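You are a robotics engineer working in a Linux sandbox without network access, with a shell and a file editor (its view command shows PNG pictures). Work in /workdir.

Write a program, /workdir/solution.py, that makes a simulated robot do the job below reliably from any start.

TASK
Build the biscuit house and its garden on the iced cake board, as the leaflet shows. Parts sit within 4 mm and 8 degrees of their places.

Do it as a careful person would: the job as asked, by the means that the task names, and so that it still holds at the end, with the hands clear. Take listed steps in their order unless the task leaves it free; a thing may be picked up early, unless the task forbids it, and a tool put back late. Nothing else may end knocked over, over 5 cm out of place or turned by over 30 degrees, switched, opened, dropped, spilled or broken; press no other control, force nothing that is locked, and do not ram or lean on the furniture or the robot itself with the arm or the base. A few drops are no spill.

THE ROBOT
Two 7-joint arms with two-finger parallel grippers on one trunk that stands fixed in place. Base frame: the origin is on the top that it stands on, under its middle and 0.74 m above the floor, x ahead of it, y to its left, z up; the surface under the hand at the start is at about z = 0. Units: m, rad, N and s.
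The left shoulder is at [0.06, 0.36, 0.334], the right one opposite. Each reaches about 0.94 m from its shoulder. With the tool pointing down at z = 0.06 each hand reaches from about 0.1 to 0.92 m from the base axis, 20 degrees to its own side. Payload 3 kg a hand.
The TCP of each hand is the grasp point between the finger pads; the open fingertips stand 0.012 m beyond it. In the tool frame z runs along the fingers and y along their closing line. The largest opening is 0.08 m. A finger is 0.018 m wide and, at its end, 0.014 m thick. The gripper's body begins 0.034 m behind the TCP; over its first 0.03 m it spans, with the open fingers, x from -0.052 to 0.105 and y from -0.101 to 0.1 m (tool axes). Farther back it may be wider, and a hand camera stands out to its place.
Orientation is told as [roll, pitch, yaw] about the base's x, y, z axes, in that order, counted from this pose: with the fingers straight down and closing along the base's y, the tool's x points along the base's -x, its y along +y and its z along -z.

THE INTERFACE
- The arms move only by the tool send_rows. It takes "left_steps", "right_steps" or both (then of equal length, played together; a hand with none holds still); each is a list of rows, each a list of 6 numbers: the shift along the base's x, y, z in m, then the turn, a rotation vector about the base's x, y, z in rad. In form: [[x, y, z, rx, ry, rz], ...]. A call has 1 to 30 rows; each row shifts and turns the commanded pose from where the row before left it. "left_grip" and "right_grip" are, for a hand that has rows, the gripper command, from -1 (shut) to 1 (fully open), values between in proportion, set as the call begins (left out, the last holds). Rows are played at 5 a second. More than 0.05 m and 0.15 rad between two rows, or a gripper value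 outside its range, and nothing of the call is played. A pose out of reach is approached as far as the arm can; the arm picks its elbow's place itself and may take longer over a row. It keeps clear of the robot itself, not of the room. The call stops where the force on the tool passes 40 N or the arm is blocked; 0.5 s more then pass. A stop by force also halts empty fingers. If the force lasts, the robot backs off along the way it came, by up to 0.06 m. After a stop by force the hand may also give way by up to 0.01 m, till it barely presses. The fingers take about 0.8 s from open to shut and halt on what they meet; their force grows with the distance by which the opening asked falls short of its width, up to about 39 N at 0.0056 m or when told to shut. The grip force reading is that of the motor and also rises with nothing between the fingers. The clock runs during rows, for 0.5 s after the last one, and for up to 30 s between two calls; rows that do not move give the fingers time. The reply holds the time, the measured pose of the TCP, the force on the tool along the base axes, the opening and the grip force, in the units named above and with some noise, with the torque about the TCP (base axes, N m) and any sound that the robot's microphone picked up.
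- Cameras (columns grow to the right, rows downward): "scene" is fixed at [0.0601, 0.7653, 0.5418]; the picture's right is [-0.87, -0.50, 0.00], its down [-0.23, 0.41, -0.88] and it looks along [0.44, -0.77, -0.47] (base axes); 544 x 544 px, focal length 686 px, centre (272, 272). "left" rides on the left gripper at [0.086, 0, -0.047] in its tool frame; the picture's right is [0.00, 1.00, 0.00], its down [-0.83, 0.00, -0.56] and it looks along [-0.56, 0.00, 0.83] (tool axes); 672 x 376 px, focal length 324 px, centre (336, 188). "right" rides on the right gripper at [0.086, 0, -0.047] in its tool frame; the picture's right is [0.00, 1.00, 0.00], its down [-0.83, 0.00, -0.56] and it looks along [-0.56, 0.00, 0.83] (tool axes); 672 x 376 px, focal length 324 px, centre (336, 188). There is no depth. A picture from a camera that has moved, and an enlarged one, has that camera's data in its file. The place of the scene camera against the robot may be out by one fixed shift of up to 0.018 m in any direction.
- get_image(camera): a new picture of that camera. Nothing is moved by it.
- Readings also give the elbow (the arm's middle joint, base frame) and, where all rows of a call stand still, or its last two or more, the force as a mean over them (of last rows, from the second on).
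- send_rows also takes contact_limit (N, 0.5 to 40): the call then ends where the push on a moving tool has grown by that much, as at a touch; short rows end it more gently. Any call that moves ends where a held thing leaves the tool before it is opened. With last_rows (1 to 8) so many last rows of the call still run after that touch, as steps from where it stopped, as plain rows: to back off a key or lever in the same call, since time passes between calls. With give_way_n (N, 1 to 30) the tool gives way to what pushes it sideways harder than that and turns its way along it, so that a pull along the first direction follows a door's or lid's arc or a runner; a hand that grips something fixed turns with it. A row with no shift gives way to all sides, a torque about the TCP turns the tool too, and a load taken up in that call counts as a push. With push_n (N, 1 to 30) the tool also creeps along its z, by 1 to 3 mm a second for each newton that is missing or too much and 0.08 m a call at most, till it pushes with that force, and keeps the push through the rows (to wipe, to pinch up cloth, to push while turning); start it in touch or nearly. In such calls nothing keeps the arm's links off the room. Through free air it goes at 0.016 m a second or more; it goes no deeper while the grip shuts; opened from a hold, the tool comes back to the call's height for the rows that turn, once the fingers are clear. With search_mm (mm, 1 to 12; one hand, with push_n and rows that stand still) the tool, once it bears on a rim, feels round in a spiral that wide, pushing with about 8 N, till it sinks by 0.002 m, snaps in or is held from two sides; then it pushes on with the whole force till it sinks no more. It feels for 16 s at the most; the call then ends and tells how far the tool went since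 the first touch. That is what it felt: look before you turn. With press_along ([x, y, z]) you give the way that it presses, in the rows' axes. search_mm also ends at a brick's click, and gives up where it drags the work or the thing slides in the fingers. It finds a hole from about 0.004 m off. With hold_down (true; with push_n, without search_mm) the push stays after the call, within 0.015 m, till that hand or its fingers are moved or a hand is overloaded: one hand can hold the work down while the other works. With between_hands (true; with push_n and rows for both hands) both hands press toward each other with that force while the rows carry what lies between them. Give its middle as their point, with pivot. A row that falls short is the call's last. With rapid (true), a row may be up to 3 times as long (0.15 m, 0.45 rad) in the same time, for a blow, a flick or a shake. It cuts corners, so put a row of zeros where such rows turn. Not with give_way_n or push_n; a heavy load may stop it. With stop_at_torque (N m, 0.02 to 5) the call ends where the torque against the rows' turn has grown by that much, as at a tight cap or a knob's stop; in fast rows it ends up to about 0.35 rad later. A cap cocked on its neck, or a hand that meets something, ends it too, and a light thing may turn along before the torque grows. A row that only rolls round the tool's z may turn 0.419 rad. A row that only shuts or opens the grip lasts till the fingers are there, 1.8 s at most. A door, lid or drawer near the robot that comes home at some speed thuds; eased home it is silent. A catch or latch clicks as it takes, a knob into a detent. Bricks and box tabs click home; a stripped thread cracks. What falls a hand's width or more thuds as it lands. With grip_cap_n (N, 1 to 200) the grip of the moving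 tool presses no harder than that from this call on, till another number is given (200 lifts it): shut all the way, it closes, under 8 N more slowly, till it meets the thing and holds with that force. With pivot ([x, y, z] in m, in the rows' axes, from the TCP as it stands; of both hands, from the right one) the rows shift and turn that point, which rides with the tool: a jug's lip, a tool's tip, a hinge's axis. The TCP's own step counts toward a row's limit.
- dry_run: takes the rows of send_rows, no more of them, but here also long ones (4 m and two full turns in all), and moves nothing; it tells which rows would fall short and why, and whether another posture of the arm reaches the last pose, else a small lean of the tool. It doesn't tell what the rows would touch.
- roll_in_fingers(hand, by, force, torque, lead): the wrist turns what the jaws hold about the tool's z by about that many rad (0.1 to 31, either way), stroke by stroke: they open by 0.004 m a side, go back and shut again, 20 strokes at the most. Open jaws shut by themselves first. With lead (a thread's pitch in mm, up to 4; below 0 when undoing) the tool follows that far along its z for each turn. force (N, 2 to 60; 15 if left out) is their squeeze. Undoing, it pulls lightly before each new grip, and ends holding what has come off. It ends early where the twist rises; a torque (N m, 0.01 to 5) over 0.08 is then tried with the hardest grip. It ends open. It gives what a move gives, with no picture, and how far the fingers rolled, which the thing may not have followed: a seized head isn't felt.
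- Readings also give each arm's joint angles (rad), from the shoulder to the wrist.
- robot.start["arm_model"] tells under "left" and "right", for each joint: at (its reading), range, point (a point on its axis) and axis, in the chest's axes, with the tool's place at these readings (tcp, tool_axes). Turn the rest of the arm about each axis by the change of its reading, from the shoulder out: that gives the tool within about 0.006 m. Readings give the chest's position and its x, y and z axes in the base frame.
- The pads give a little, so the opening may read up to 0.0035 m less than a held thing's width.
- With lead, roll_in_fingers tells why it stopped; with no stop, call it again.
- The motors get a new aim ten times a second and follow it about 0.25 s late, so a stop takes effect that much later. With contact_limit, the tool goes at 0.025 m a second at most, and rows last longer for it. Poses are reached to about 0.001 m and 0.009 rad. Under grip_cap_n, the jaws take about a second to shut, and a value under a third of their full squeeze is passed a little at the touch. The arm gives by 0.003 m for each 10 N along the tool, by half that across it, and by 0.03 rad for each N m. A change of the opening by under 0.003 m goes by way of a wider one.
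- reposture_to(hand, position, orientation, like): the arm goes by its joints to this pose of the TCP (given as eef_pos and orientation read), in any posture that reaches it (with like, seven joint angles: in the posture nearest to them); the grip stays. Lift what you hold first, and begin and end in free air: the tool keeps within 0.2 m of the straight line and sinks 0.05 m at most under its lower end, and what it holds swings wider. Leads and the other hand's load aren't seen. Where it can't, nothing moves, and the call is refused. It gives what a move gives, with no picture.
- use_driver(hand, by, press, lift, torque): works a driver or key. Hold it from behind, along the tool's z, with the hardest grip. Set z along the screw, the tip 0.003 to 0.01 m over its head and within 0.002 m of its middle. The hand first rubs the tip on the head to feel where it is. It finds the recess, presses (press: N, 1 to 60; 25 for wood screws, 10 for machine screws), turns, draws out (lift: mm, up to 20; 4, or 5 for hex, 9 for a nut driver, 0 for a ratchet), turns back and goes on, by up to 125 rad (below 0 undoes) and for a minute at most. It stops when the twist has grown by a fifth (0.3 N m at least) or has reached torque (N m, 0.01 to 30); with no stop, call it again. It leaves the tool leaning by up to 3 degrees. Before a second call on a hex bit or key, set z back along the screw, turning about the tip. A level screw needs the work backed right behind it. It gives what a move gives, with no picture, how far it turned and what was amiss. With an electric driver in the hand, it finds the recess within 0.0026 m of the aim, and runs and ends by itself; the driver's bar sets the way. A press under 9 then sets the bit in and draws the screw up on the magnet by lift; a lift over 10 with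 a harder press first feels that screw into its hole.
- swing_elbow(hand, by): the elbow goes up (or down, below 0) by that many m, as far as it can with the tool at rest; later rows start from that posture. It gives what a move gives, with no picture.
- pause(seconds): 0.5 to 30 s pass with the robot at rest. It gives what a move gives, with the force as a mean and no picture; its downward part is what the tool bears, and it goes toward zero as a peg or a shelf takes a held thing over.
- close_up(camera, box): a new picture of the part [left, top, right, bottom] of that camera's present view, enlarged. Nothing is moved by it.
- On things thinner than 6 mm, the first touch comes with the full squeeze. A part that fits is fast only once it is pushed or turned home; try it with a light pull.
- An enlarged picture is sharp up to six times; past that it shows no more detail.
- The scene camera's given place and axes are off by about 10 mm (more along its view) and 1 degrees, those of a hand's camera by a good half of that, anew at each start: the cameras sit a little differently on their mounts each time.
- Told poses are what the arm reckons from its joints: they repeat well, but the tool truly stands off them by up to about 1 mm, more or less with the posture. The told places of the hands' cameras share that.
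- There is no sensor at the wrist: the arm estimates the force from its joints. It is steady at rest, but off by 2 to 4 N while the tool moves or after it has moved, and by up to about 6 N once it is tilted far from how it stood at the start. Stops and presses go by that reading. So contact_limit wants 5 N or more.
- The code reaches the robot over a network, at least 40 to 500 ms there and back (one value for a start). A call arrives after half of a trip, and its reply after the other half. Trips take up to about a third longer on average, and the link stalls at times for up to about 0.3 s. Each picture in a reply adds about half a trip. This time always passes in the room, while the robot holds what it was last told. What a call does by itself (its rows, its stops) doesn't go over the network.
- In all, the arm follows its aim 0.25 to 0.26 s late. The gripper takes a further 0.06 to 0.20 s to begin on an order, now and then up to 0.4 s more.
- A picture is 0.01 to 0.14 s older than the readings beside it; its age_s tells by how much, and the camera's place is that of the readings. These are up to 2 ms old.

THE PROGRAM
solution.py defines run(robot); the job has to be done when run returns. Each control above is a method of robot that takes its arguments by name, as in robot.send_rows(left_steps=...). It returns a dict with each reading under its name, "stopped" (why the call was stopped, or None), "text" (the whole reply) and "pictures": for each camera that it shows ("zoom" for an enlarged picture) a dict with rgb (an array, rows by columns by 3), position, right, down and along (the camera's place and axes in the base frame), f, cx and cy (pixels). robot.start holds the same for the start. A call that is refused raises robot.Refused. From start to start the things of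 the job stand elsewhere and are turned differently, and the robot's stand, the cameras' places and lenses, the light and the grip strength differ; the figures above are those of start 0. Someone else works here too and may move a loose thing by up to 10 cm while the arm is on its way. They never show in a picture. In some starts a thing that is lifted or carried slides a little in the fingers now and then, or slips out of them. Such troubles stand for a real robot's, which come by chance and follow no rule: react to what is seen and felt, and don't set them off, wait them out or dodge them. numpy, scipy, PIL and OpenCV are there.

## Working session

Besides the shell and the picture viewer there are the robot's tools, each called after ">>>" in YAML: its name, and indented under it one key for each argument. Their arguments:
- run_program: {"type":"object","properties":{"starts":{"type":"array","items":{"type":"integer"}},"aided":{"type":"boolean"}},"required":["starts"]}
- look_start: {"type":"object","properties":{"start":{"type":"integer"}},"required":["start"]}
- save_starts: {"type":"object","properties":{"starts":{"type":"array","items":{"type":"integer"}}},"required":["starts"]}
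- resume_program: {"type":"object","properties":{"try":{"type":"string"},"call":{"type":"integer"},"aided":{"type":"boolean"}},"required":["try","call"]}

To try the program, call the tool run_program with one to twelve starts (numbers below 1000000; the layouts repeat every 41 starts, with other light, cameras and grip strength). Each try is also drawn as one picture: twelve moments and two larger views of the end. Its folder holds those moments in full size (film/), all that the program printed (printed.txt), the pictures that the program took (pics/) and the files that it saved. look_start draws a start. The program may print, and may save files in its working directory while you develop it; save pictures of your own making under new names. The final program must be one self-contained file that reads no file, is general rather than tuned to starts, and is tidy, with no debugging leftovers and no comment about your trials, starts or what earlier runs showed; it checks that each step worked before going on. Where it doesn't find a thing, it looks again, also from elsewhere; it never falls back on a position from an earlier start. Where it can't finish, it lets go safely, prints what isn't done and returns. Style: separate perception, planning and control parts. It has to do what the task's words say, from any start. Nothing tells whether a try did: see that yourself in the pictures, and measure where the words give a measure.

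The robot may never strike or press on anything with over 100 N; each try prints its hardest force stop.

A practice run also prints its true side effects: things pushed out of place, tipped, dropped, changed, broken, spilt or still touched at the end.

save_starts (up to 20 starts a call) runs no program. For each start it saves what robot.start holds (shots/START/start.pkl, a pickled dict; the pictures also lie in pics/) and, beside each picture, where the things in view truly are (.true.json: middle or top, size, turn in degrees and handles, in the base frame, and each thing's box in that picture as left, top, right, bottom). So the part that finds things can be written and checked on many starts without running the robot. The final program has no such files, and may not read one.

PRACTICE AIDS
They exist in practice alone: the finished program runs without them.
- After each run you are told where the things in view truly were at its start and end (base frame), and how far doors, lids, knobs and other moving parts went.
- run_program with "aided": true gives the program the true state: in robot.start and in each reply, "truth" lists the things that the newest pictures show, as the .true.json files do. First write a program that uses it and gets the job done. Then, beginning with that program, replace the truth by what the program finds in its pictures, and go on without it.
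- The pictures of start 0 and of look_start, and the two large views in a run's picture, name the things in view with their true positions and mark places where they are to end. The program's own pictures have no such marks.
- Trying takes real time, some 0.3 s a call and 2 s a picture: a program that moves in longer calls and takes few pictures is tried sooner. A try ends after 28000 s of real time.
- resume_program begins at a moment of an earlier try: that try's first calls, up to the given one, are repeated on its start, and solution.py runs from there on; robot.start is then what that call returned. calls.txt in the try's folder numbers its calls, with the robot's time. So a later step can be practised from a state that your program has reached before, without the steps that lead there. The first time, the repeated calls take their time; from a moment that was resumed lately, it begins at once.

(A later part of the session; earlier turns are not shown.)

```bash
cd /workdir && cat src/40_plan.py
```

```text
# ======================================================================================
# Planning
# ======================================================================================
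# An option is a generator: it yields its costs, the quickly reckoned ones first, and returns its
# result, or None once it turns out not to work. Only the cheapest option is ever worked on.

HEADWAY = 0.25  # taken off an option's cost for each hard test that it passes, which shortens the search
GAPE = 16 * MM  # by how much the fingers are wider than a part as they come
EASE = 7 * MM  # and as they leave
AS_IT_IS = (np.eye(4),)
SIDESTEPS = [0.07 * Z, 0.16 * Z] + [0.11 * way + rise * Z for way in (X, -X, Y, -Y) for rise in (0, 0.07)]
SPANS = (0.75, 1, 1.3, 1.7, 2.2)  # how far a camera may be from a thing, as a share of the distance wished for


def cheapest(options):
    """The option that is the cheapest of several."""
    heap, spent = [(0, number, option) for number, option in enumerate(options)], 0
    while heap:
        cost, number, option = heapq.heappop(heap)
        if cost > spent:
            yield cost - spent
            spent = cost
        try:
            heapq.heappush(heap, (cost + next(option), number, option))
        except StopIteration as end:
            if end.value is not None:
                yield cost - spent
                return end.value


def choose(options):
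    """The result of the cheapest option that works, or None."""
    best = cheapest(options)
    while True:
        try:
            next(best)
        except StopIteration as end:
            return end.value


def anyhow(goal):
    return True


@dataclass
class Grip:
    tool: np.ndarray  # in the part's frame
    width: float
    cost: float = 0


@dataclass
class Stance:
    """A tool pose at a part, the straight ways to and from it, and the arm's postures before, at and after it."""
    tool: np.ndarray
    opening: float
    way_in: np.ndarray
    way_out: np.ndarray
    postures: np.ndarray
    goal: np.ndarray = None  # the part's pose once the fingers have shut on it, or let go of it


@dataclass
class Transfer:
    hand: str
    part: Part
    grip: Grip
    taking: Stance
    place: Part = None  # without one, the part is to be put aside
    suits: callable = anyhow  # in a pose for which this holds


@lru_cache(maxsize=None)
def grips(kind):
    """Every way to hold a kind of part, leaving out those that differ only by its symmetry."""
    result = []
    for pinch in kind.pinches:
        closing, point = np.array(pinch.closing, float), np.array(pinch.point) * MM
        for lean, side, short in itertools.product(range(0, 360, 15), (1, -1) if point[0] else (1,), pinch.shallow):
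            along = turn(closing * lean * DEGREE) @ (Y if closing[2] else -Z)
            axes = np.column_stack([np.cross(side * closing, along), side * closing, along])
            tool = pose(point - short * MM * along - axes @ PAD, axes)
            if Boxes(PALM + fingers(pinch.width * MM)[4:], tool).distance(kind.skin).min() > 0:
                result.append(Grip(tool, pinch.width * MM, pinch.cost + 0.06 * short))
    return result


def snatches(part):
    """Ways to hold a round part as if it were a ball, with the fingers closing on the level."""
    for yaw, pitch, short in itertools.product(range(0, 360, 15), range(-30, 46, 15), (3, 7)):
        axes = pointing(yaw, pitch)
        tool = pose(part.middle - axes @ (PAD + short * MM * Z), axes)
        yield Grip(inverse(part.pose) @ tool, part.kind.pinches[0].width * MM, 2 + 0.06 * short)


class Space:
    """The free space of one arm, between the room, the parts and the balls of the other arm."""

    def __init__(self, world, arm, other_arm, without):
        """other_arm holds its balls as it stands, and then in the postures that it is about to take."""
        self.world, self.arm, self.in_sight = world, arm, other_arm[0]
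        shoulder, rest = np.split(other_arm, [np.sum(arm.links == 0)], axis=1)
        self.other_arm = np.vstack([*shoulder, *(rest + (0, 0, 0, 0.02))])
        self.cloud = world.cloud(*without)
        self.tree = cKDTree(self.cloud)

    def floor_room(self, tool, opening):
        """The least gaps between the hand and what lies under it, and the robot's stand."""
        skin, spare = hand_skin(opening)
        skin = apply(tool, skin)
        return self.world.supports.distance(skin).min(), (self.arm.stand_distance(skin) + spare).min()

    def hand_room(self, tool, opening):
        """The least gap round the hand, by its exact shape; below zero it may be less than told."""
        room = min(*self.floor_room(tool, opening), self.world.room(apply(tool, hand_skin(opening)[0])).min() - 4 * MM)
        if room < 0:
            return room
        x, y, z = tool[:3, :3].T @ self.cloud.T - (tool[:3, 3] @ tool[:3, :3])[:, None]
        by_fingers = (np.abs(x) < 0.02) & (np.abs(y) < opening / 2 + 0.036) & (z < 0.02)
        by_palm = (np.abs(x - 0.03) < 0.095) & (np.abs(y) < 0.115) & (z < -0.022)
        return Boxes(PALM + fingers(opening), tool).distance(self.cloud[by_fingers | by_palm]).min(initial=min(room, 0.01))

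    def past_stand(self, tool, opening):
        """Ease a hand that just meets the robot's stand past it: gives a twist about the vertical and a change of grip."""
        def changes(values):
            return about(apply(tool, PAD), values[0] * Z), about(PAD, values[1] * Y) @ pose(values[2] * X)

        def room(values):
            twist, change = changes(values)
            return min(*self.floor_room(twist @ tool @ change, opening), 3 * MM)

        limits, values = np.array([7 * DEGREE, 8 * DEGREE, 3.5 * MM]), np.zeros(3)
        if -0.02 < self.floor_room(tool, opening)[1] < 3 * MM and room(values) > -0.02:
            for share in (0.5, 0.5, 0.25, 0.12):
                steps = np.array(list(itertools.product((0, -share, share), repeat=3))) * limits
                values = max(np.clip(values + steps, -limits, limits), key=room)
        return changes(values)

    def gaps(self, postures, on_tool, at_work=False):
        """The moving balls' places in each posture and the gap round each. At work, hand_room tells the rest."""
        bulk = self.arm.balls(postures, on_tool)
        links = np.r_[self.arm.links, np.full(len(on_tool), 6)]
        centres, radii = bulk[:, links > 0, :3], bulk[:, links > 0, 3]

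        def to_balls(others):
            return length(centres[:, :, None] - others[:, None, :, :3]) - others[:, None, :, 3]

        gaps = np.minimum(self.world.supports.distance(centres), self.arm.stand_distance(centres))
        low = centres[..., 2] - radii < self.tree.maxes[2] + 0.04
        gaps[low] = np.minimum(gaps[low], self.tree.query(centres[low], eps=0.03, distance_upper_bound=0.11)[0])
        if at_work:
            gaps[:, -len(on_tool):] = 1
        may_meet = links[links > 0, None] >= links[links < 2] + 4
        gaps = np.min([gaps, self.world.room(centres), to_balls(self.other_arm[None]).min(2),
                       to_balls(bulk[:, links < 2]).min(2, initial=1, where=may_meet)], 0) - radii
        for refused in self.arm.refused:
            gaps = np.minimum(gaps, 0.1 * length(postures - refused)[:, None] - 0.015)
        return centres, gaps

    def stance(self, tool, widths, way_in, way_out):
        """Option: to come to a tool pose and to leave it, with the fingers open by widths on the two ways."""
        tilt = angle(tool[:3, 2], -Z)
        if tilt > 95 * DEGREE:
            return None
        yield tilt ** 2
        room = self.hand_room(tool, max(widths))
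        for share, (width, way) in itertools.product((0, 0.15, 0.4, 0.7, 1), zip(widths, (way_in, way_out))):
            if room < 0.6 * MM:
                return None
            room = min(room, self.hand_room(shifted(tool, share * way), width))
        yield max(0, 1 - room / (5 * MM)) ** 2 - HEADWAY
        postures = self.arm.postures(tool)[:8]
        for hope in (-0.06, -0.025, -0.008, np.inf):  # how near to a free posture it must come for the search to go on
            if not len(postures):
                break
            (entries, enters), (exits, leaves) = (self.arm.approach(postures, shifted(tool, way)) for way in (way_in, way_out))
            passed = np.vstack([entries, postures, exits])
            room = self.gaps(passed, PALM_BALLS, at_work=True)[1].min(1).reshape(3, -1).min(0)
            room = np.where(enters & leaves, room, np.minimum(room, 0) - 0.02)
            costs = self.arm.strain(passed).reshape(3, -1).max(0) + np.maximum(0, 1 - room / 0.03) ** 2
            costs[room < 4 * MM] = np.inf
            if costs.min() < np.inf:
                yield costs.min() - HEADWAY
                return Stance(tool, max(widths), way_in, way_out, passed[costs.argmin()::len(postures)])
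            if room.max() < hope:
                break
            yield 0.5
            postures = self.arm.variants(postures[room.argmax()], tool)

    def taking(self, part, grip, twins=None):
        """Option: to take a part from where it is, with a grip or one that is the same by its symmetry."""
        lift = part.pose[:3, 2] * (max(part.kind.sinks, 25) + 35) * MM if part.stands else 0.04 * Z

        def coming(tool, gape, from_above):
            yield 0.6 * (gape < GAPE) + 1.5 * from_above
            if not from_above or angle(tool[:3, 2], -Z) > 25 * DEGREE:
                widths = min(grip.width + gape, WIDEST), grip.width
                return (yield from self.stance(tool, widths, lift if from_above else -0.065 * tool[:3, 2], lift))

        def option(twin):
            tool = part.pose @ twin @ grip.tool
            twist, change = self.past_stand(tool, grip.width + GAPE)
            stance = yield from cheapest(coming(twist @ tool @ change, gape, from_above)
                                         for gape in (GAPE, EASE) for from_above in (False, True))
            return stance and replace(stance, goal=twist @ part.pose)

        return cheapest(map(option, twins or part.kind.twins))

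    def setting(self, kind, grip, goal, twins=None):
        """Option: to set a held part down in a goal pose or in one that looks the same, or to let it go just above."""
        def option(twin, short):
            yield short
            tool = shifted(goal @ twin @ grip.tool, short * MM * Z)
            widths = grip.width, min(grip.width + EASE, WIDEST)
            stance = yield from self.stance(tool, widths, (kind.sinks + 45) * MM * Z, -0.07 * tool[:3, 2])
            return stance and replace(stance, goal=goal @ twin)

        return cheapest(option(twin, short) for twin in twins or kind.twins for short in (0, 2, 4))

    def transfer(self, part, grip, place):
        """Option: to take a part and set it down in its place with one grip."""
        tilt = max(min(angle((frame @ twin @ grip.tool)[:3, 2], -Z) for twin in part.kind.twins)
                   for frame in (part.pose, place.pose))
        if tilt > 95 * DEGREE:
            return None
        yield grip.cost + 0.5 * tilt ** 2
        if (yield from self.setting(part.kind, grip, place.pose)):
            taking = yield from self.taking(part, grip)
            return taking and Transfer(self.arm.hand, part, grip, taking, place)

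    @cached_property
    def free_spots(self):
        """A few level spots with nothing near, spread over the work area."""
        grid = apply(self.world.board, np.insert(np.mgrid[-0.24:0.14:0.01, -0.4:0.4:0.01].reshape(2, -1).T, 2, 0, 1))
        grid[:, 2] = self.world.floor(grid)
        level = np.all([self.world.floor(grid + 0.022 * way) == grid[:, 2] for way in (X + Y, X - Y, Y - X, -X - Y)], 0)
        grid = grid[level & (self.tree.query(grid)[0] > 0.04)]
        spots = []
        for point in sorted(grid, key=lambda point: length(point - self.world.board[:3, 3])):
            if all(length(point - other) > 0.09 for other in spots):
                spots.append(point)
        return spots[:8]

    def laying(self, kind, grip, suits):
        """Option: to put a held part on a free spot in a pose that suits, as nearly upright as can be."""
        def on_spot(point, yaw, pitch):
            axes = pointing(yaw, pitch) @ grip.tool[:3, :3].T
            goal = pose(point - axes @ kind.solid.middle * (1, 1, 0) - (kind.skin @ axes[2]).min() * Z, axes)
            stance = yield from self.setting(kind, grip, goal, AS_IT_IS)
            return stance if stance and suits(goal) else None

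        def leaning(pitch):
            yield 6 * angle(pointing(0, pitch) @ grip.tool[2, :3], Z)
            return (yield from cheapest(on_spot(point, yaw, pitch) for point in self.free_spots for yaw in range(0, 360, 45)))

        return cheapest(map(leaning, range(-60, 61, 15)))

    def aside(self, kind, grip, suits):
        """Option: to put a held part aside in a pose that suits; a plate goes into an empty slot."""
        def in_slot(slot):
            yield slot.kind is not kind
            points = apply(slot.pose, kind.probes[kind.probes[:, 2] > 20 * MM])
            if self.tree.query(points)[0].min() > 8 * MM:
                stance = yield from self.setting(kind, grip, slot.pose)
                return stance if stance and suits(slot.pose) else None

        return cheapest(map(in_slot, self.world.slots)) if kind.is_plate else self.laying(kind, grip, suits)

    def regrip(self, part, grip, suits, twins=None):
        """Option: to take a part and put it aside in a pose that suits."""
        yield grip.cost + 2 * angle(grip.tool[:3, 2], -Z)
        taking = yield from self.taking(part, grip, twins)
        if taking and (yield from self.aside(part.kind, grip, suits)):
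            return Transfer(self.arm.hand, part, grip, taking, suits=suits)

    def viewpoint(self, posture, points, wish, distance):
        """Option: a posture from which the camera sees points; wish gives the cost of each direction of view."""
        blockers = np.vstack([self.in_sight, balls(self.cloud, 0.7 * GRAIN)])
        blockers = blockers[cKDTree(points).query(blockers[:, :3], distance_upper_bound=0.02)[0] > 0.012]
        on_tool = np.vstack([PALM_BALLS, finger_balls(WIDEST), finger_balls(0.02)])

        def option(bearing, dip, span):
            axes = pointing(bearing, dip - angle(CAMERA[:3, 2], -X) / DEGREE)
            direction = axes @ CAMERA[:3, 2]
            yield wish(direction) + abs(np.log(span))
            eye = points.mean(0) - span * distance * direction
            tool = pose(eye - axes @ CAMERA[:3, 3], axes)
            yield 3 * hidden(eye, points, blockers).mean()
            found = self.arm.postures(tool)[:8]
            found = found[self.gaps(found, on_tool)[1].min(1) > 0.025] if len(found) else found
            if len(found):
                costs = 0.5 * self.arm.strain(found) + 0.03 * np.abs(found - posture).max(1)
                yield costs.min() - HEADWAY
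                return (self.arm.hand, found[costs.argmin()]) if self.route(posture, found[costs.argmin()], on_tool, 2) else None

        return cheapest(itertools.starmap(option, itertools.product(range(0, 360, 15), range(10, 86, 15), SPANS)))

    def route(self, start, end, on_tool, effort=4):
        """Postures that lead from start to end with the joints turning evenly between them, or None.

        With more effort it tries more detours and narrower gaps.
        """
        places, gaps = self.gaps(np.array([start, end]), on_tool)

        def free(postures, margin):
            centres, room = self.gaps(postures, on_tool)
            near_ends = gaps - 2 * MM + 0.3 * np.maximum(0, length(centres[:, None] - places) - 0.05)
            return (room > np.minimum(margin, near_ends.min(1))).all(1)

        def passable(first, second, margin):
            way = np.linspace(first, second, 2 + int(np.abs(second - first) @ (30, 30, 20, 25, 12, 14, 6)))
            return free(way[len(way) // 8::len(way) // 4 + 1], margin).all() and free(way, margin).all()

        stops = [start, end, PARKED]
        for posture, by in itertools.product((start, end), SIDESTEPS):
            stops.append(self.arm.approach(posture[None], shifted(self.arm.tool(posture), by), margin=0.15)[0][0])
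        stops = np.array(stops)
        for margin, extra in ((0.03, 0), (0.022, 30), (0.014, 40), (0.008, 40))[:effort]:
            first, second = RANDOM.choice(stops, (2, 8 * extra + 1))
            between = first + RANDOM.random((len(first), 1)) * (second - first + 0.5 * RANDOM.normal(size=first.shape))
            between = np.clip(between, self.arm.range[0] + 0.15, self.arm.range[1] - 0.15)
            stops = np.vstack([stops, between[free(between, margin)][:extra]])
            heap, unreached = [(0, 0, [0])], set(np.flatnonzero(free(stops, margin)))
            while heap:
                _, cost, path = heapq.heappop(heap)
                if path[-1] not in unreached or len(path) > 1 and not passable(*stops[path[-2:]], margin):
                    continue
                if path[-1] == 1:
                    return list(stops[path[1:]])
                unreached.remove(path[-1])
                for node in unreached:
                    further = cost + 0.3 + length(stops[node] - stops[path[-1]])
                    heapq.heappush(heap, (further + 1.5 * length(end - stops[node]), further, path + [node]))
        return None


def plan_transfer(spaces, place):
    """Choose a part, a hand and a grip that fill a place, or else that put the part where it is better taken from.

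    spaces holds, for each part that may be used, the free spaces of both arms without it.
    """
    def direct(parts):
        return choose(space.transfer(stand_in, grip, place) for part, stand_in in parts
                      for space in spaces[part] for grip in grips(place.kind))

    def is_better(part, verdicts, goal):
        tilt, key = angle(goal[:3, 2], Z), tuple(np.round(goal[:2, 3], 2))
        if not part.kind.is_plate and angle(part.pose[:3, 2], Z) > 50 * DEGREE:
            return tilt < angle(part.pose[:3, 2], Z) - 50 * DEGREE
        if tilt < 20 * DEGREE and key not in verdicts:
            verdicts[key] = direct([(part, Part(part.kind, goal))])
        return tilt < 20 * DEGREE and verdicts[key]

    suits = {part: partial(is_better, part, {}) for part in spaces}
    transfer = direct(zip(spaces, spaces)) or choose(space.regrip(part, grip, suits[part]) for part in spaces
                                                     for space in spaces[part] for grip in grips(place.kind))
    return transfer and replace(transfer, place=place)


def plan_removal(spaces, part):
    """Choose a hand and a grip that take a part well away from where it is."""
    def is_away(goal):
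        return length(part.kind.middle(goal) - part.middle) > 0.08

    ways = [(grip, None) for grip in grips(part.kind)]
    if part.kind.is_round:
        ways += [(grip, AS_IT_IS) for grip in snatches(part)]
    return choose(space.regrip(part, grip, is_away, twins) for space in spaces for grip, twins in ways)


def crowding(part, place, other):
    """How likely it is that one part hinders the hand in bringing another to its place."""
    return other.skin[:, 2].max() - min(length(other.middle - one.middle) for one in [part] + [place] * (not other.stands))


def lies_over(upper, lower):
    """Whether one part or place is in the way of another that goes straight up or down."""
    near = cKDTree(lower.skin[:, :2]).query(upper.skin[:, :2], distance_upper_bound=3 * MM)[0] < np.inf
    return (upper.skin[near, 2] > lower.skin[:, 2].min()).any()
```

```bash
cd /workdir && cat src/50_body.py
```

```text
# ======================================================================================
# Control: moving and taking pictures
# ======================================================================================

TOUCH = 7  # N by which the push may grow before a guarded move ends
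BRISK, GENTLE, CREEP = 0.1, 0.025, 0.009  # m/s


class Body:
    """The robot's controls and latest readings, and the parts in its hands."""

    def __init__(self, robot):
        self.robot, self.readings = robot, dict(robot.start)
        self.arms = {hand: Arm(robot.start, hand) for hand in HANDS}
        self.lenses = {hand: Lens(self.arms[hand]) for hand in HANDS}
        self.whole_pictures = {}
        self.held = {}  # hand: (part, grip)

    def _call(self, control, **arguments):
        reply = getattr(self.robot, control)(**arguments)
        self.readings.update(reply)
        for hand, (part, grip) in list(self.held.items()):
            part.pose = self.tool(hand) @ inverse(grip.tool)
            if self.opening(hand) < 0.35 * grip.width:
                del self.held[hand]
                raise Setback("it slipped out of the fingers", part)
        return reply

    def tool(self, hand):
        axes = Rotation.from_euler("xyz", self.readings[hand + "_orientation"]).as_matrix() @ TOOL_DOWN
        return self.arms[hand].error(self.posture(hand)) @ pose(self.readings[hand + "_eef_pos"], axes)

    def posture(self, hand):
        return np.array(self.readings[hand + "_joint angles"])

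    def opening(self, hand):
        return self.readings[hand + "_gripper_width"]

    def load(self, hand):
        return self.held[hand][0] if hand in self.held else None

    def on_tool(self, hand):
        """Balls round the hand and what it holds."""
        result = [PALM_BALLS, finger_balls(self.opening(hand))]
        if hand in self.held:
            part, grip = self.held[hand]
            result.append(balls(apply(inverse(grip.tool), part.kind.probes), 8 * MM))
        return np.vstack(result)

    def _rows(self, hand, rows, **options):
        """Play rows; tells whether they ran without a stop."""
        for first in range(0, len(rows), 30):
            if self._call("send_rows", **{hand + "_steps": rows[first:first + 30].tolist()}, **options)["stopped"]:
                return False
        return True

    def is_at(self, hand, target, within):
        miss = difference(self.tool(hand), target)
        return length(miss[:3]) < within and length(miss[3:]) < 0.03

    def can_glide(self, hand, targets):
        """Whether the robot would take the tool from here straight through the poses; if not, the posture is noted."""
        rows = [difference(*leg).tolist() for leg in zip([self.tool(hand)] + targets, targets)]
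        if "fall short" not in self.robot.dry_run(**{hand + "_steps": rows})["text"]:
            return True
        self.arms[hand].refused.append(self.arms[hand].approach(self.posture(hand)[None], targets[0])[0][0])
        return False

    def glide(self, hand, target, speed=BRISK, touch=None):
        """Move the tool straight to a pose; tells whether it got there."""
        way = difference(self.tool(hand), target)
        count = int(max(length(way[:3]) / (speed / 5), length(way[3:]) / 0.06)) + 1
        self._rows(hand, np.tile(way / count, (count, 1)), **({"contact_limit": touch} if touch else {}))
        return self.is_at(hand, target, 2 * MM)

    def feel(self, hand, target, touches):
        """Creep to a pose, giving up after so many touches or one that gained no ground; tells whether it got there."""
        for _ in range(touches):
            before = length(difference(self.tool(hand), target)[:3])
            if self.glide(hand, target, CREEP, TOUCH):
                return True
            if length(difference(self.tool(hand), target)[:3]) > before - MM:
                break
        return False

    def _reposture(self, hand, posture):
        tool = self.arms[hand].tool(posture)
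        orientation = Rotation.from_matrix(tool[:3, :3] @ TOOL_DOWN).as_euler("xyz")
        try:
            reply = self._call("reposture_to", hand=hand, position=tool[:3, 3].tolist(),
                               orientation=orientation.tolist(), like=posture.tolist())
        except self.robot.Refused:
            return False
        if not self.is_at(hand, tool, 8 * MM):
            raise Setback(f"the {hand} arm did not arrive: {reply['stopped']}")
        return True

    def swing(self, hand, start, end):
        """Turn the joints evenly from one posture to another; tells whether the robot went all the way.

        A stretch that is long, or for which the robot finds no way, is taken in halves.
        """
        span, middle = np.abs(end - start)[:6].max(), (start + end) / 2
        if span < 1.1 and self._reposture(hand, end):
            return True
        if span > 0.15:
            return self.swing(hand, start, middle) and self.swing(hand, middle, end)
        self.arms[hand].refused.append(end)
        return False

    def set_fingers(self, hand, opening, squeeze=15):
        grip = {hand + "_grip": float(2 * opening / WIDEST - 1)}
        self._rows(hand, np.zeros((9 if opening == 0 else 4, 6)), grip_cap_n=squeeze, **grip)

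    def view(self, hand, focus=None):
        """A picture of a hand's camera, enlarged to the focus points if there are any."""
        if focus is None or hand not in self.whole_pictures:
            picture = self.whole_pictures[hand] = self._call("get_image", camera=hand)["pictures"][hand]
        else:
            whole = self.whole_pictures[hand]
            size = np.array(np.shape(whole["rgb"])[1::-1])
            local = apply(inverse(self.tool(hand) @ CAMERA @ self.lenses[hand].mount), focus)
            scale = whole["f"] / np.maximum(local[:, 2:], 0.02)
            low, high = ((local[:, :2] + rim) * scale + (whole["cx"], whole["cy"]) for rim in (-0.025, 0.025))
            low, high = np.clip(low.min(0), 0, size), np.clip(high.max(0), 0, size)
            span = size * max(((high - low) / size).max(), 0.22)
            corner = np.clip((low + high - span) / 2, 0, size - span)
            picture = self._call("close_up", camera=hand, box=np.r_[corner, corner + span].tolist())["pictures"]["zoom"]
        other = OTHER[hand]
        blockers = [self.arms[other].balls(self.posture(other), PALM_BALLS)[0],
                    self.arms[hand].balls(self.posture(hand), PALM_BALLS[:0])[0, self.arms[hand].links < 2]]
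        blockers += [balls(Boxes(fingers(self.opening(side)), self.tool(side)).skin(), 0.7 * GRAIN) for side in HANDS]
        return View(picture, self.lenses[hand], self.posture(hand), np.vstack(blockers))
```

```bash
cd /workdir && cat src/60_task.py
```

```text
# ======================================================================================
# Control: the job
# ======================================================================================

TRIES = 10
# How far a part may be from its place: as a rule, as the task allows, and to count as being there at all.
WELL, ALLOWED, ROUGHLY = (2.8 * MM, 5 * DEGREE), (4 * MM, 8 * DEGREE), (20 * MM, 35 * DEGREE)

# Views as (bearing, dip) in degrees: of the board for the left camera (the right one mirrors them),
# and of points round the board (mm) that together take in the whole work area.
BOARD_VIEWS = [(0, 85), (-45, 70), (-90, 40), (-150, 55), (0, 40), (60, 55)]
SURVEY = [((0, 290), [(-90, 70), (0, 55), (-45, 55), (60, 70)]),
          ((-190, 40), [(-150, 70), (-90, 70)]),
          ((-190, -170), [(-120, 55), (90, 70), (180, 70)]),
          ((40, -320), [(-90, 70), (0, 55), (-45, 55), (60, 70)])]
INSPECTION = [((10, 40), [(-90, 45), (0, 40)]), ((0, -50), [(0, 70), (80, 45)])]


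def heading(bearing, dip):
    """The wish to look in a certain direction."""
    direction = turn(Z * bearing * DEGREE) @ turn(Y * dip * DEGREE) @ X
    return lambda along: 4 * angle(along, direction) ** 2


def new_side(part, views):
    """The wish to see a part across the lines of sight of some views, and a plate's face if they do not show it."""
    lines = np.reshape([unit(part.middle - view.eye) for view in views], (-1, 3))
    face = part.pose[:3, 1] * part.kind.is_plate

    def wish(along):
        edge_on = 1 - np.abs(lines @ face).max(initial=abs(along @ face))
        return 2 * ((lines @ along) ** 2).max(initial=0) + 5 * edge_on ** 2 + (along[2] + 0.5) ** 2

    return wish


class Builder:
    """Does the job step by step, and checks each step by sight and by touch."""

    def __init__(self, robot):
        self.body = Body(robot)
        self.world = None
        self.transfer = None  # the one under way
        self.busy = {}  # for a hand that is at work, the postures that its arm is about to pass through
        self.last_seen = None  # where a part went missing
        self.tries = Counter()  # for each place

    # ---- Getting about ----------------------------------------------------------------

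    def space(self, hand, *without, other_parked=True):
        body, other = self.body, OTHER[hand]
        postures = [PARKED if other_parked and other not in self.busy else body.posture(other), *self.busy.get(other, [])]
        other_arm = body.arms[other].balls(np.array(postures), body.on_tool(other))
        return Space(self.world, body.arms[hand], other_arm, (body.load(hand), *without))

    def travel(self, hand, posture):
        """Bring an arm to a posture by a free route."""
        body = self.body
        if np.abs(body.posture(hand) - posture).max() < 0.02:
            return
        space, on_tool = self.space(hand, other_parked=False), body.on_tool(hand)
        for _ in range(3):
            route = space.route(body.posture(hand), posture, on_tool)
            if route and all(body.swing(hand, body.posture(hand), stop) for stop in route):
                return
        raise Setback(f"there is no free route for the {hand} arm")

    def is_parked(self, hand):
        return np.abs(self.body.posture(hand) - PARKED).max() < 0.15

    def park(self, hand):
        if hand not in self.busy and not self.is_parked(hand):
            self.travel(hand, PARKED)

    def look(self, points, wish, distance=0.3, hands=HANDS, focus=None):
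        """A view of points from a free hand, from the direction that best meets a wish."""
        def option(hand):
            yield 0.3 * self.is_parked(hand)
            return (yield from self.space(hand).viewpoint(self.body.posture(hand), points, wish, distance))

        choice = choose(option(hand) for hand in hands if hand not in self.busy)
        if choice is None:
            raise Setback("there is no place to look from")
        hand, posture = choice
        self.park(OTHER[hand])
        self.travel(hand, posture)
        return self.body.view(hand, focus)

    def come_to(self, hand, stance):
        self.busy = {hand: []}
        self.park(OTHER[hand])
        self.travel(hand, stance.postures[0])
        if not self.body.can_glide(hand, [stance.tool, shifted(stance.tool, stance.way_out)]):
            raise Setback(f"the {hand} arm cannot reach in from here")
        self.busy = {hand: list(stance.postures)}

    # ---- Finding things ---------------------------------------------------------------

    def find_board(self):
        """Look down from high over the table till the board is seen, then learn it and the cameras exactly."""
        body = self.body
        for x, y in ((0.38, 0.03), (0.36, -0.1), (0.4, 0.2), (0.5, 0.05)):
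            body.glide("left", pose((x, y, 0.36), turn(0.5 * Y) @ TOOL_DOWN))
            fit = see_board(body.view("left"), np.arange(0, 360, 4) * DEGREE)
            yaw = np.arctan2(fit.pose[1, 0], fit.pose[0, 0])
            fit = see_board(body.view("left", apply(fit.pose, MARKS.vertices)), [yaw])
            if fit.good and fit.count > 100:
                break
        else:
            raise Setback("the cake board is not to be seen")
        self.world = World(levelled(fit.pose))
        marks, sightings = apply(self.world.board, MARKS.vertices), {}
        for hand, side in zip(HANDS, (1, -1)):
            for bearing, dip in BOARD_VIEWS:
                view = self.look(marks, heading(side * bearing, dip), 0.26, [hand], marks)
                fit = see_board(view, [yaw])
                if fit.good:
                    sightings[view] = fit.pose
            if sum(view.lens is body.lenses[hand] for view in sightings) < 2:
                raise Setback(f"the {hand} camera does not make out the board")
        self.world = World(calibrate(sightings))
        return list(sightings)

    def survey(self, spots):
        return [self.look(apply(self.world.board, np.array([(x, y, 0)]) * MM), heading(*way))
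                for (x, y), ways in spots for way in ways]

    def explore(self):
        views = self.find_board() + self.survey(SURVEY)
        self.world = World(recalibrate(views, self.world.board))
        check_slots(views, self.world)
        take_stock(views, self.world)

    def review(self, views):
        """Measure again, or count as missing, each part that the views do not show as it was."""
        for part in [part for part in self.world.parts if seems_moved(part, views, self.world)]:
            if not self.measure(part, []):
                self.world.parts.remove(part)
                self.last_seen = part.middle

    def seek(self):
        """Look for the missing parts: round where one was last seen, then everywhere."""
        world, views = self.world, []
        if self.last_seen is not None:
            below, first = apply(inverse(world.board), self.last_seen)[:2] / MM, RANDOM.uniform(0, 90)
            views = self.survey([(below, [(first + bearing, 65) for bearing in range(0, 360, 90)])])
            take_stock(views, world)
        if world.missing():
            aslant = RANDOM.uniform(-40, 40)
            views += self.survey([(at, [(bearing + aslant, dip) for bearing, dip in ways]) for at, ways in SURVEY + INSPECTION])
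            take_stock(views, world)
        self.review(views)

    def measure(self, part, views):
        """Bring a part's pose up to date, adding views from other sides till it is certain; tells whether it is there."""
        hand = next((hand for hand in HANDS if self.body.load(hand) is part), None)
        for count in range(2, 5):
            while len(views) < count:
                views = views + [self.look(part.points, new_side(part, views), 0.23, focus=part.points)]
            if hand:
                leeway = leeway_in_hand(part, self.body.tool(hand))
                fit = track(part.kind, part.pose, leeway, views, self.world.cloud(part))
            else:
                fit = refit(part, views, self.world)
            if fit.certain:
                break
        if fit.good:
            part.pose = part.kind.like(fit.pose, part.pose)
        return fit.good

    def confirm(self, part, views):
        if not self.measure(part, views):
            raise Setback(f"the {part.kind.name} is not where it was", part)

    # ---- Taking and setting down ------------------------------------------------------

    def take(self, transfer):
        body, hand, part, stance = self.body, transfer.hand, transfer.part, transfer.taking
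        planned, tool = part.pose, stance.tool
        body.set_fingers(hand, stance.opening)
        self.come_to(hand, stance)
        view = body.view(hand, part.points)
        fit = fit_outline(part.kind, part.pose, slack((2, 2, 0.7), 0.5), [view], self.world.cloud(part))
        if not (fit.good and part.is_at(fit.pose, WELL)):
            self.confirm(part, [view])
            if not part.is_at(planned, WELL):
                raise Setback("it is not quite where it was")
        body.glide(hand, shifted(tool, 0.6 * stance.way_in), GENTLE)
        arrived = body.feel(hand, tool, 1) or body.is_at(hand, tool, 3.5 * MM)
        if arrived:
            body.set_fingers(hand, 0, part.kind.squeeze)
        if not arrived or abs(body.opening(hand) - transfer.grip.width) > 3.5 * MM:
            self.withdraw(hand, stance.opening, stance.way_in)
            self.confirm(part, [body.view(hand, part.points)])
            raise Setback("the fingers did not get round it")
        body.held[hand] = part, replace(transfer.grip, tool=inverse(stance.goal) @ body.tool(hand))
        body.glide(hand, shifted(tool, stance.way_out), GENTLE)

    def withdraw(self, hand, opening, way):
        self.body.held.pop(hand, None)
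        self.body.set_fingers(hand, opening)
        self.body.glide(hand, shifted(self.body.tool(hand), way), GENTLE)

    def choose_setting(self, transfer):
        """The stance in which to set the held part in its place, or else to put it aside."""
        space, (part, grip) = self.space(transfer.hand), self.body.held[transfer.hand]
        stance = transfer.place and choose([space.setting(part.kind, grip, transfer.place.pose)])
        for suits in (transfer.suits, anyhow):
            stance = stance or choose([space.aside(part.kind, grip, suits)])
        if not stance:
            self.let_go(transfer.hand)
            raise Setback("it could not be set on its foot as it was held", part)
        return stance

    def set_down(self, transfer):
        body, hand, part, kind = self.body, transfer.hand, transfer.part, transfer.part.kind
        stance, grip = self.choose_setting(transfer), body.held[hand][1]
        release = stance.tool @ inverse(grip.tool)
        self.come_to(hand, stance)
        self.measure(part, [body.view(hand, part.points)])
        grip.tool = inverse(part.pose) @ body.tool(hand)
        tool = kind.like(release, part.pose) @ grip.tool
        change = difference(stance.tool, tool)
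        if length(change[:3]) > 4 * MM or length(change[3:]) > 6 * DEGREE:
            raise Setback("it has slid in the fingers")
        body.glide(hand, shifted(tool, (kind.sinks + 6) * MM * Z), GENTLE)
        arrived = body.feel(hand, tool, 3 if kind in RAILS or kind.is_round else 1)
        if not arrived and not body.is_at(hand, stance.goal @ grip.tool, 4 * MM):
            body.glide(hand, shifted(tool, stance.way_in), GENTLE)
            for other in list(self.world.parts):
                if other is not part and lies_over(part, other):
                    self.confirm(other, [])
            raise Setback("it met something on the way down")
        self.withdraw(hand, stance.opening, stance.way_out)
        part.pose = stance.goal
        self.confirm(part, [body.view(side, part.points) for side in HANDS])

    def let_go(self, hand):
        """Lower what a hand holds onto a free spot, till it touches, and leave it there."""
        body, (part, grip) = self.body, self.body.held[hand]
        stance = choose([self.space(hand).laying(part.kind, grip, anyhow)])
        if stance:
            self.come_to(hand, stance)
        height = (part.skin[:, 2] - self.world.floor(part.skin)).min()
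        body.glide(hand, shifted(body.tool(hand), -height * Z), CREEP, TOUCH)
        self.withdraw(hand, min(grip.width + GAPE, WIDEST), 0.08 * Z)

    # ---- The leaflet's steps ----------------------------------------------------------

    def sitting(self, place, within):
        """The part that sits at a place, or None."""
        return next((part for part in self.world.parts if part.kind is place.kind and part.is_at(place.pose, within)
                     and part not in map(self.body.load, HANDS)), None)

    def spare(self):
        """The parts that sit at no place."""
        used = [self.sitting(place, ROUGHLY) for place in self.world.places]
        return [part for part in self.world.parts if part not in used]

    def built_on(self, place):
        """The last of the parts that were set on top of a place, or None."""
        later = [other for step in self.world.steps[::-1] for other in step
                 if place not in step and self.world.places.index(other) > self.world.places.index(place)]
        for other in later:
            if (part := self.sitting(other, ROUGHLY)) and lies_over(other, place):
                return self.built_on(other) or part
        return None

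    def is_filled(self, place):
        lenient = self.tries[place] > 3 or self.built_on(place)
        return self.sitting(place, ALLOWED if lenient else WELL)

    def open_places(self):
        """The places still to fill in the first step that is not done."""
        steps = ([place for place in step if not self.is_filled(place)] for step in self.world.steps)
        return next(filter(None, steps), [])

    def plan(self, place):
        """The next transfer that serves to fill a place."""
        def spaces(*without):
            return [self.space(hand, *without) for hand in HANDS]

        there, spare = self.sitting(place, ROUGHLY), self.spare()
        parts = [there] if there else [part for part in spare if part.kind is place.kind]
        obstacle = self.built_on(place) or next((part for part in spare if lies_over(part, place)), None)
        parts = [obstacle] if obstacle else parts
        for part in parts:
            if part in spare and not part.stands:
                self.confirm(part, [])
        if obstacle and obstacle.kind is not place.kind:
            return plan_removal(spaces(obstacle), obstacle)
        transfer = plan_transfer({part: spaces(part) for part in parts}, place)
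        if transfer or not parts:
            return transfer
        part = parts[0]
        crowd = sorted((other for other in spare if other is not part), key=partial(crowding, part, place), reverse=True)
        for count, other in enumerate(crowd[:4], 1):
            if plan_transfer({part: spaces(part, *crowd[:count])}, place):
                transfer = plan_removal(spaces(other), other)
                break
        return transfer or not part.stands and plan_removal(spaces(part), part)

    def advance(self, places):
        """Make one try at filling one of the places."""
        self.busy = {hand: [] for hand in self.body.held}
        if self.busy and self.transfer.place not in places:
            self.transfer.place = None
        place = self.busy and self.transfer.place or min(places, key=self.tries.__getitem__)
        self.tries[place] += 1
        if not self.busy:
            if self.world.missing():
                self.seek()
            self.transfer = self.plan(place)
            if not self.transfer:
                raise Setback(f"no {place.kind.name} can be brought to its place")
            self.take(self.transfer)
        self.set_down(self.transfer)

    def build(self):
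        self.explore()
        for _ in range(3):
            while (places := self.open_places()) and max(self.tries[place] for place in places) < TRIES:
                try:
                    self.advance(places)
                except Setback as setback:
                    print(f"At the {places[0].kind.name}: {setback}.")
                    if setback.lost:
                        self.world.parts.remove(setback.lost)
                        self.last_seen = setback.lost.middle
            if places:
                raise Setback("too many tries have failed")
            self.busy = {}
            self.review(self.survey(INSPECTION))
            if not self.open_places():
                return

    def stand_back(self):
        for hand in list(self.body.held):
            self.let_go(hand)
        self.busy = {}
        for hand in HANDS if self.world else ():
            self.park(hand)

    def not_done(self):
        if self.world is None:
            return [kind.name for kind, _ in PLACES]
        return [place.kind.name for place in self.world.places if not self.sitting(place, ALLOWED)]


def run(robot):
    builder = Builder(robot)
    for stage in (builder.build, builder.stand_back):
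        try:
            stage()
        except (Setback, robot.Refused) as trouble:
            print(f"Stopped: {trouble}.")
    missing = builder.not_done()
    print(f"Not in its place: {', '.join(missing)}." if missing else "The house and its garden are built.")
```

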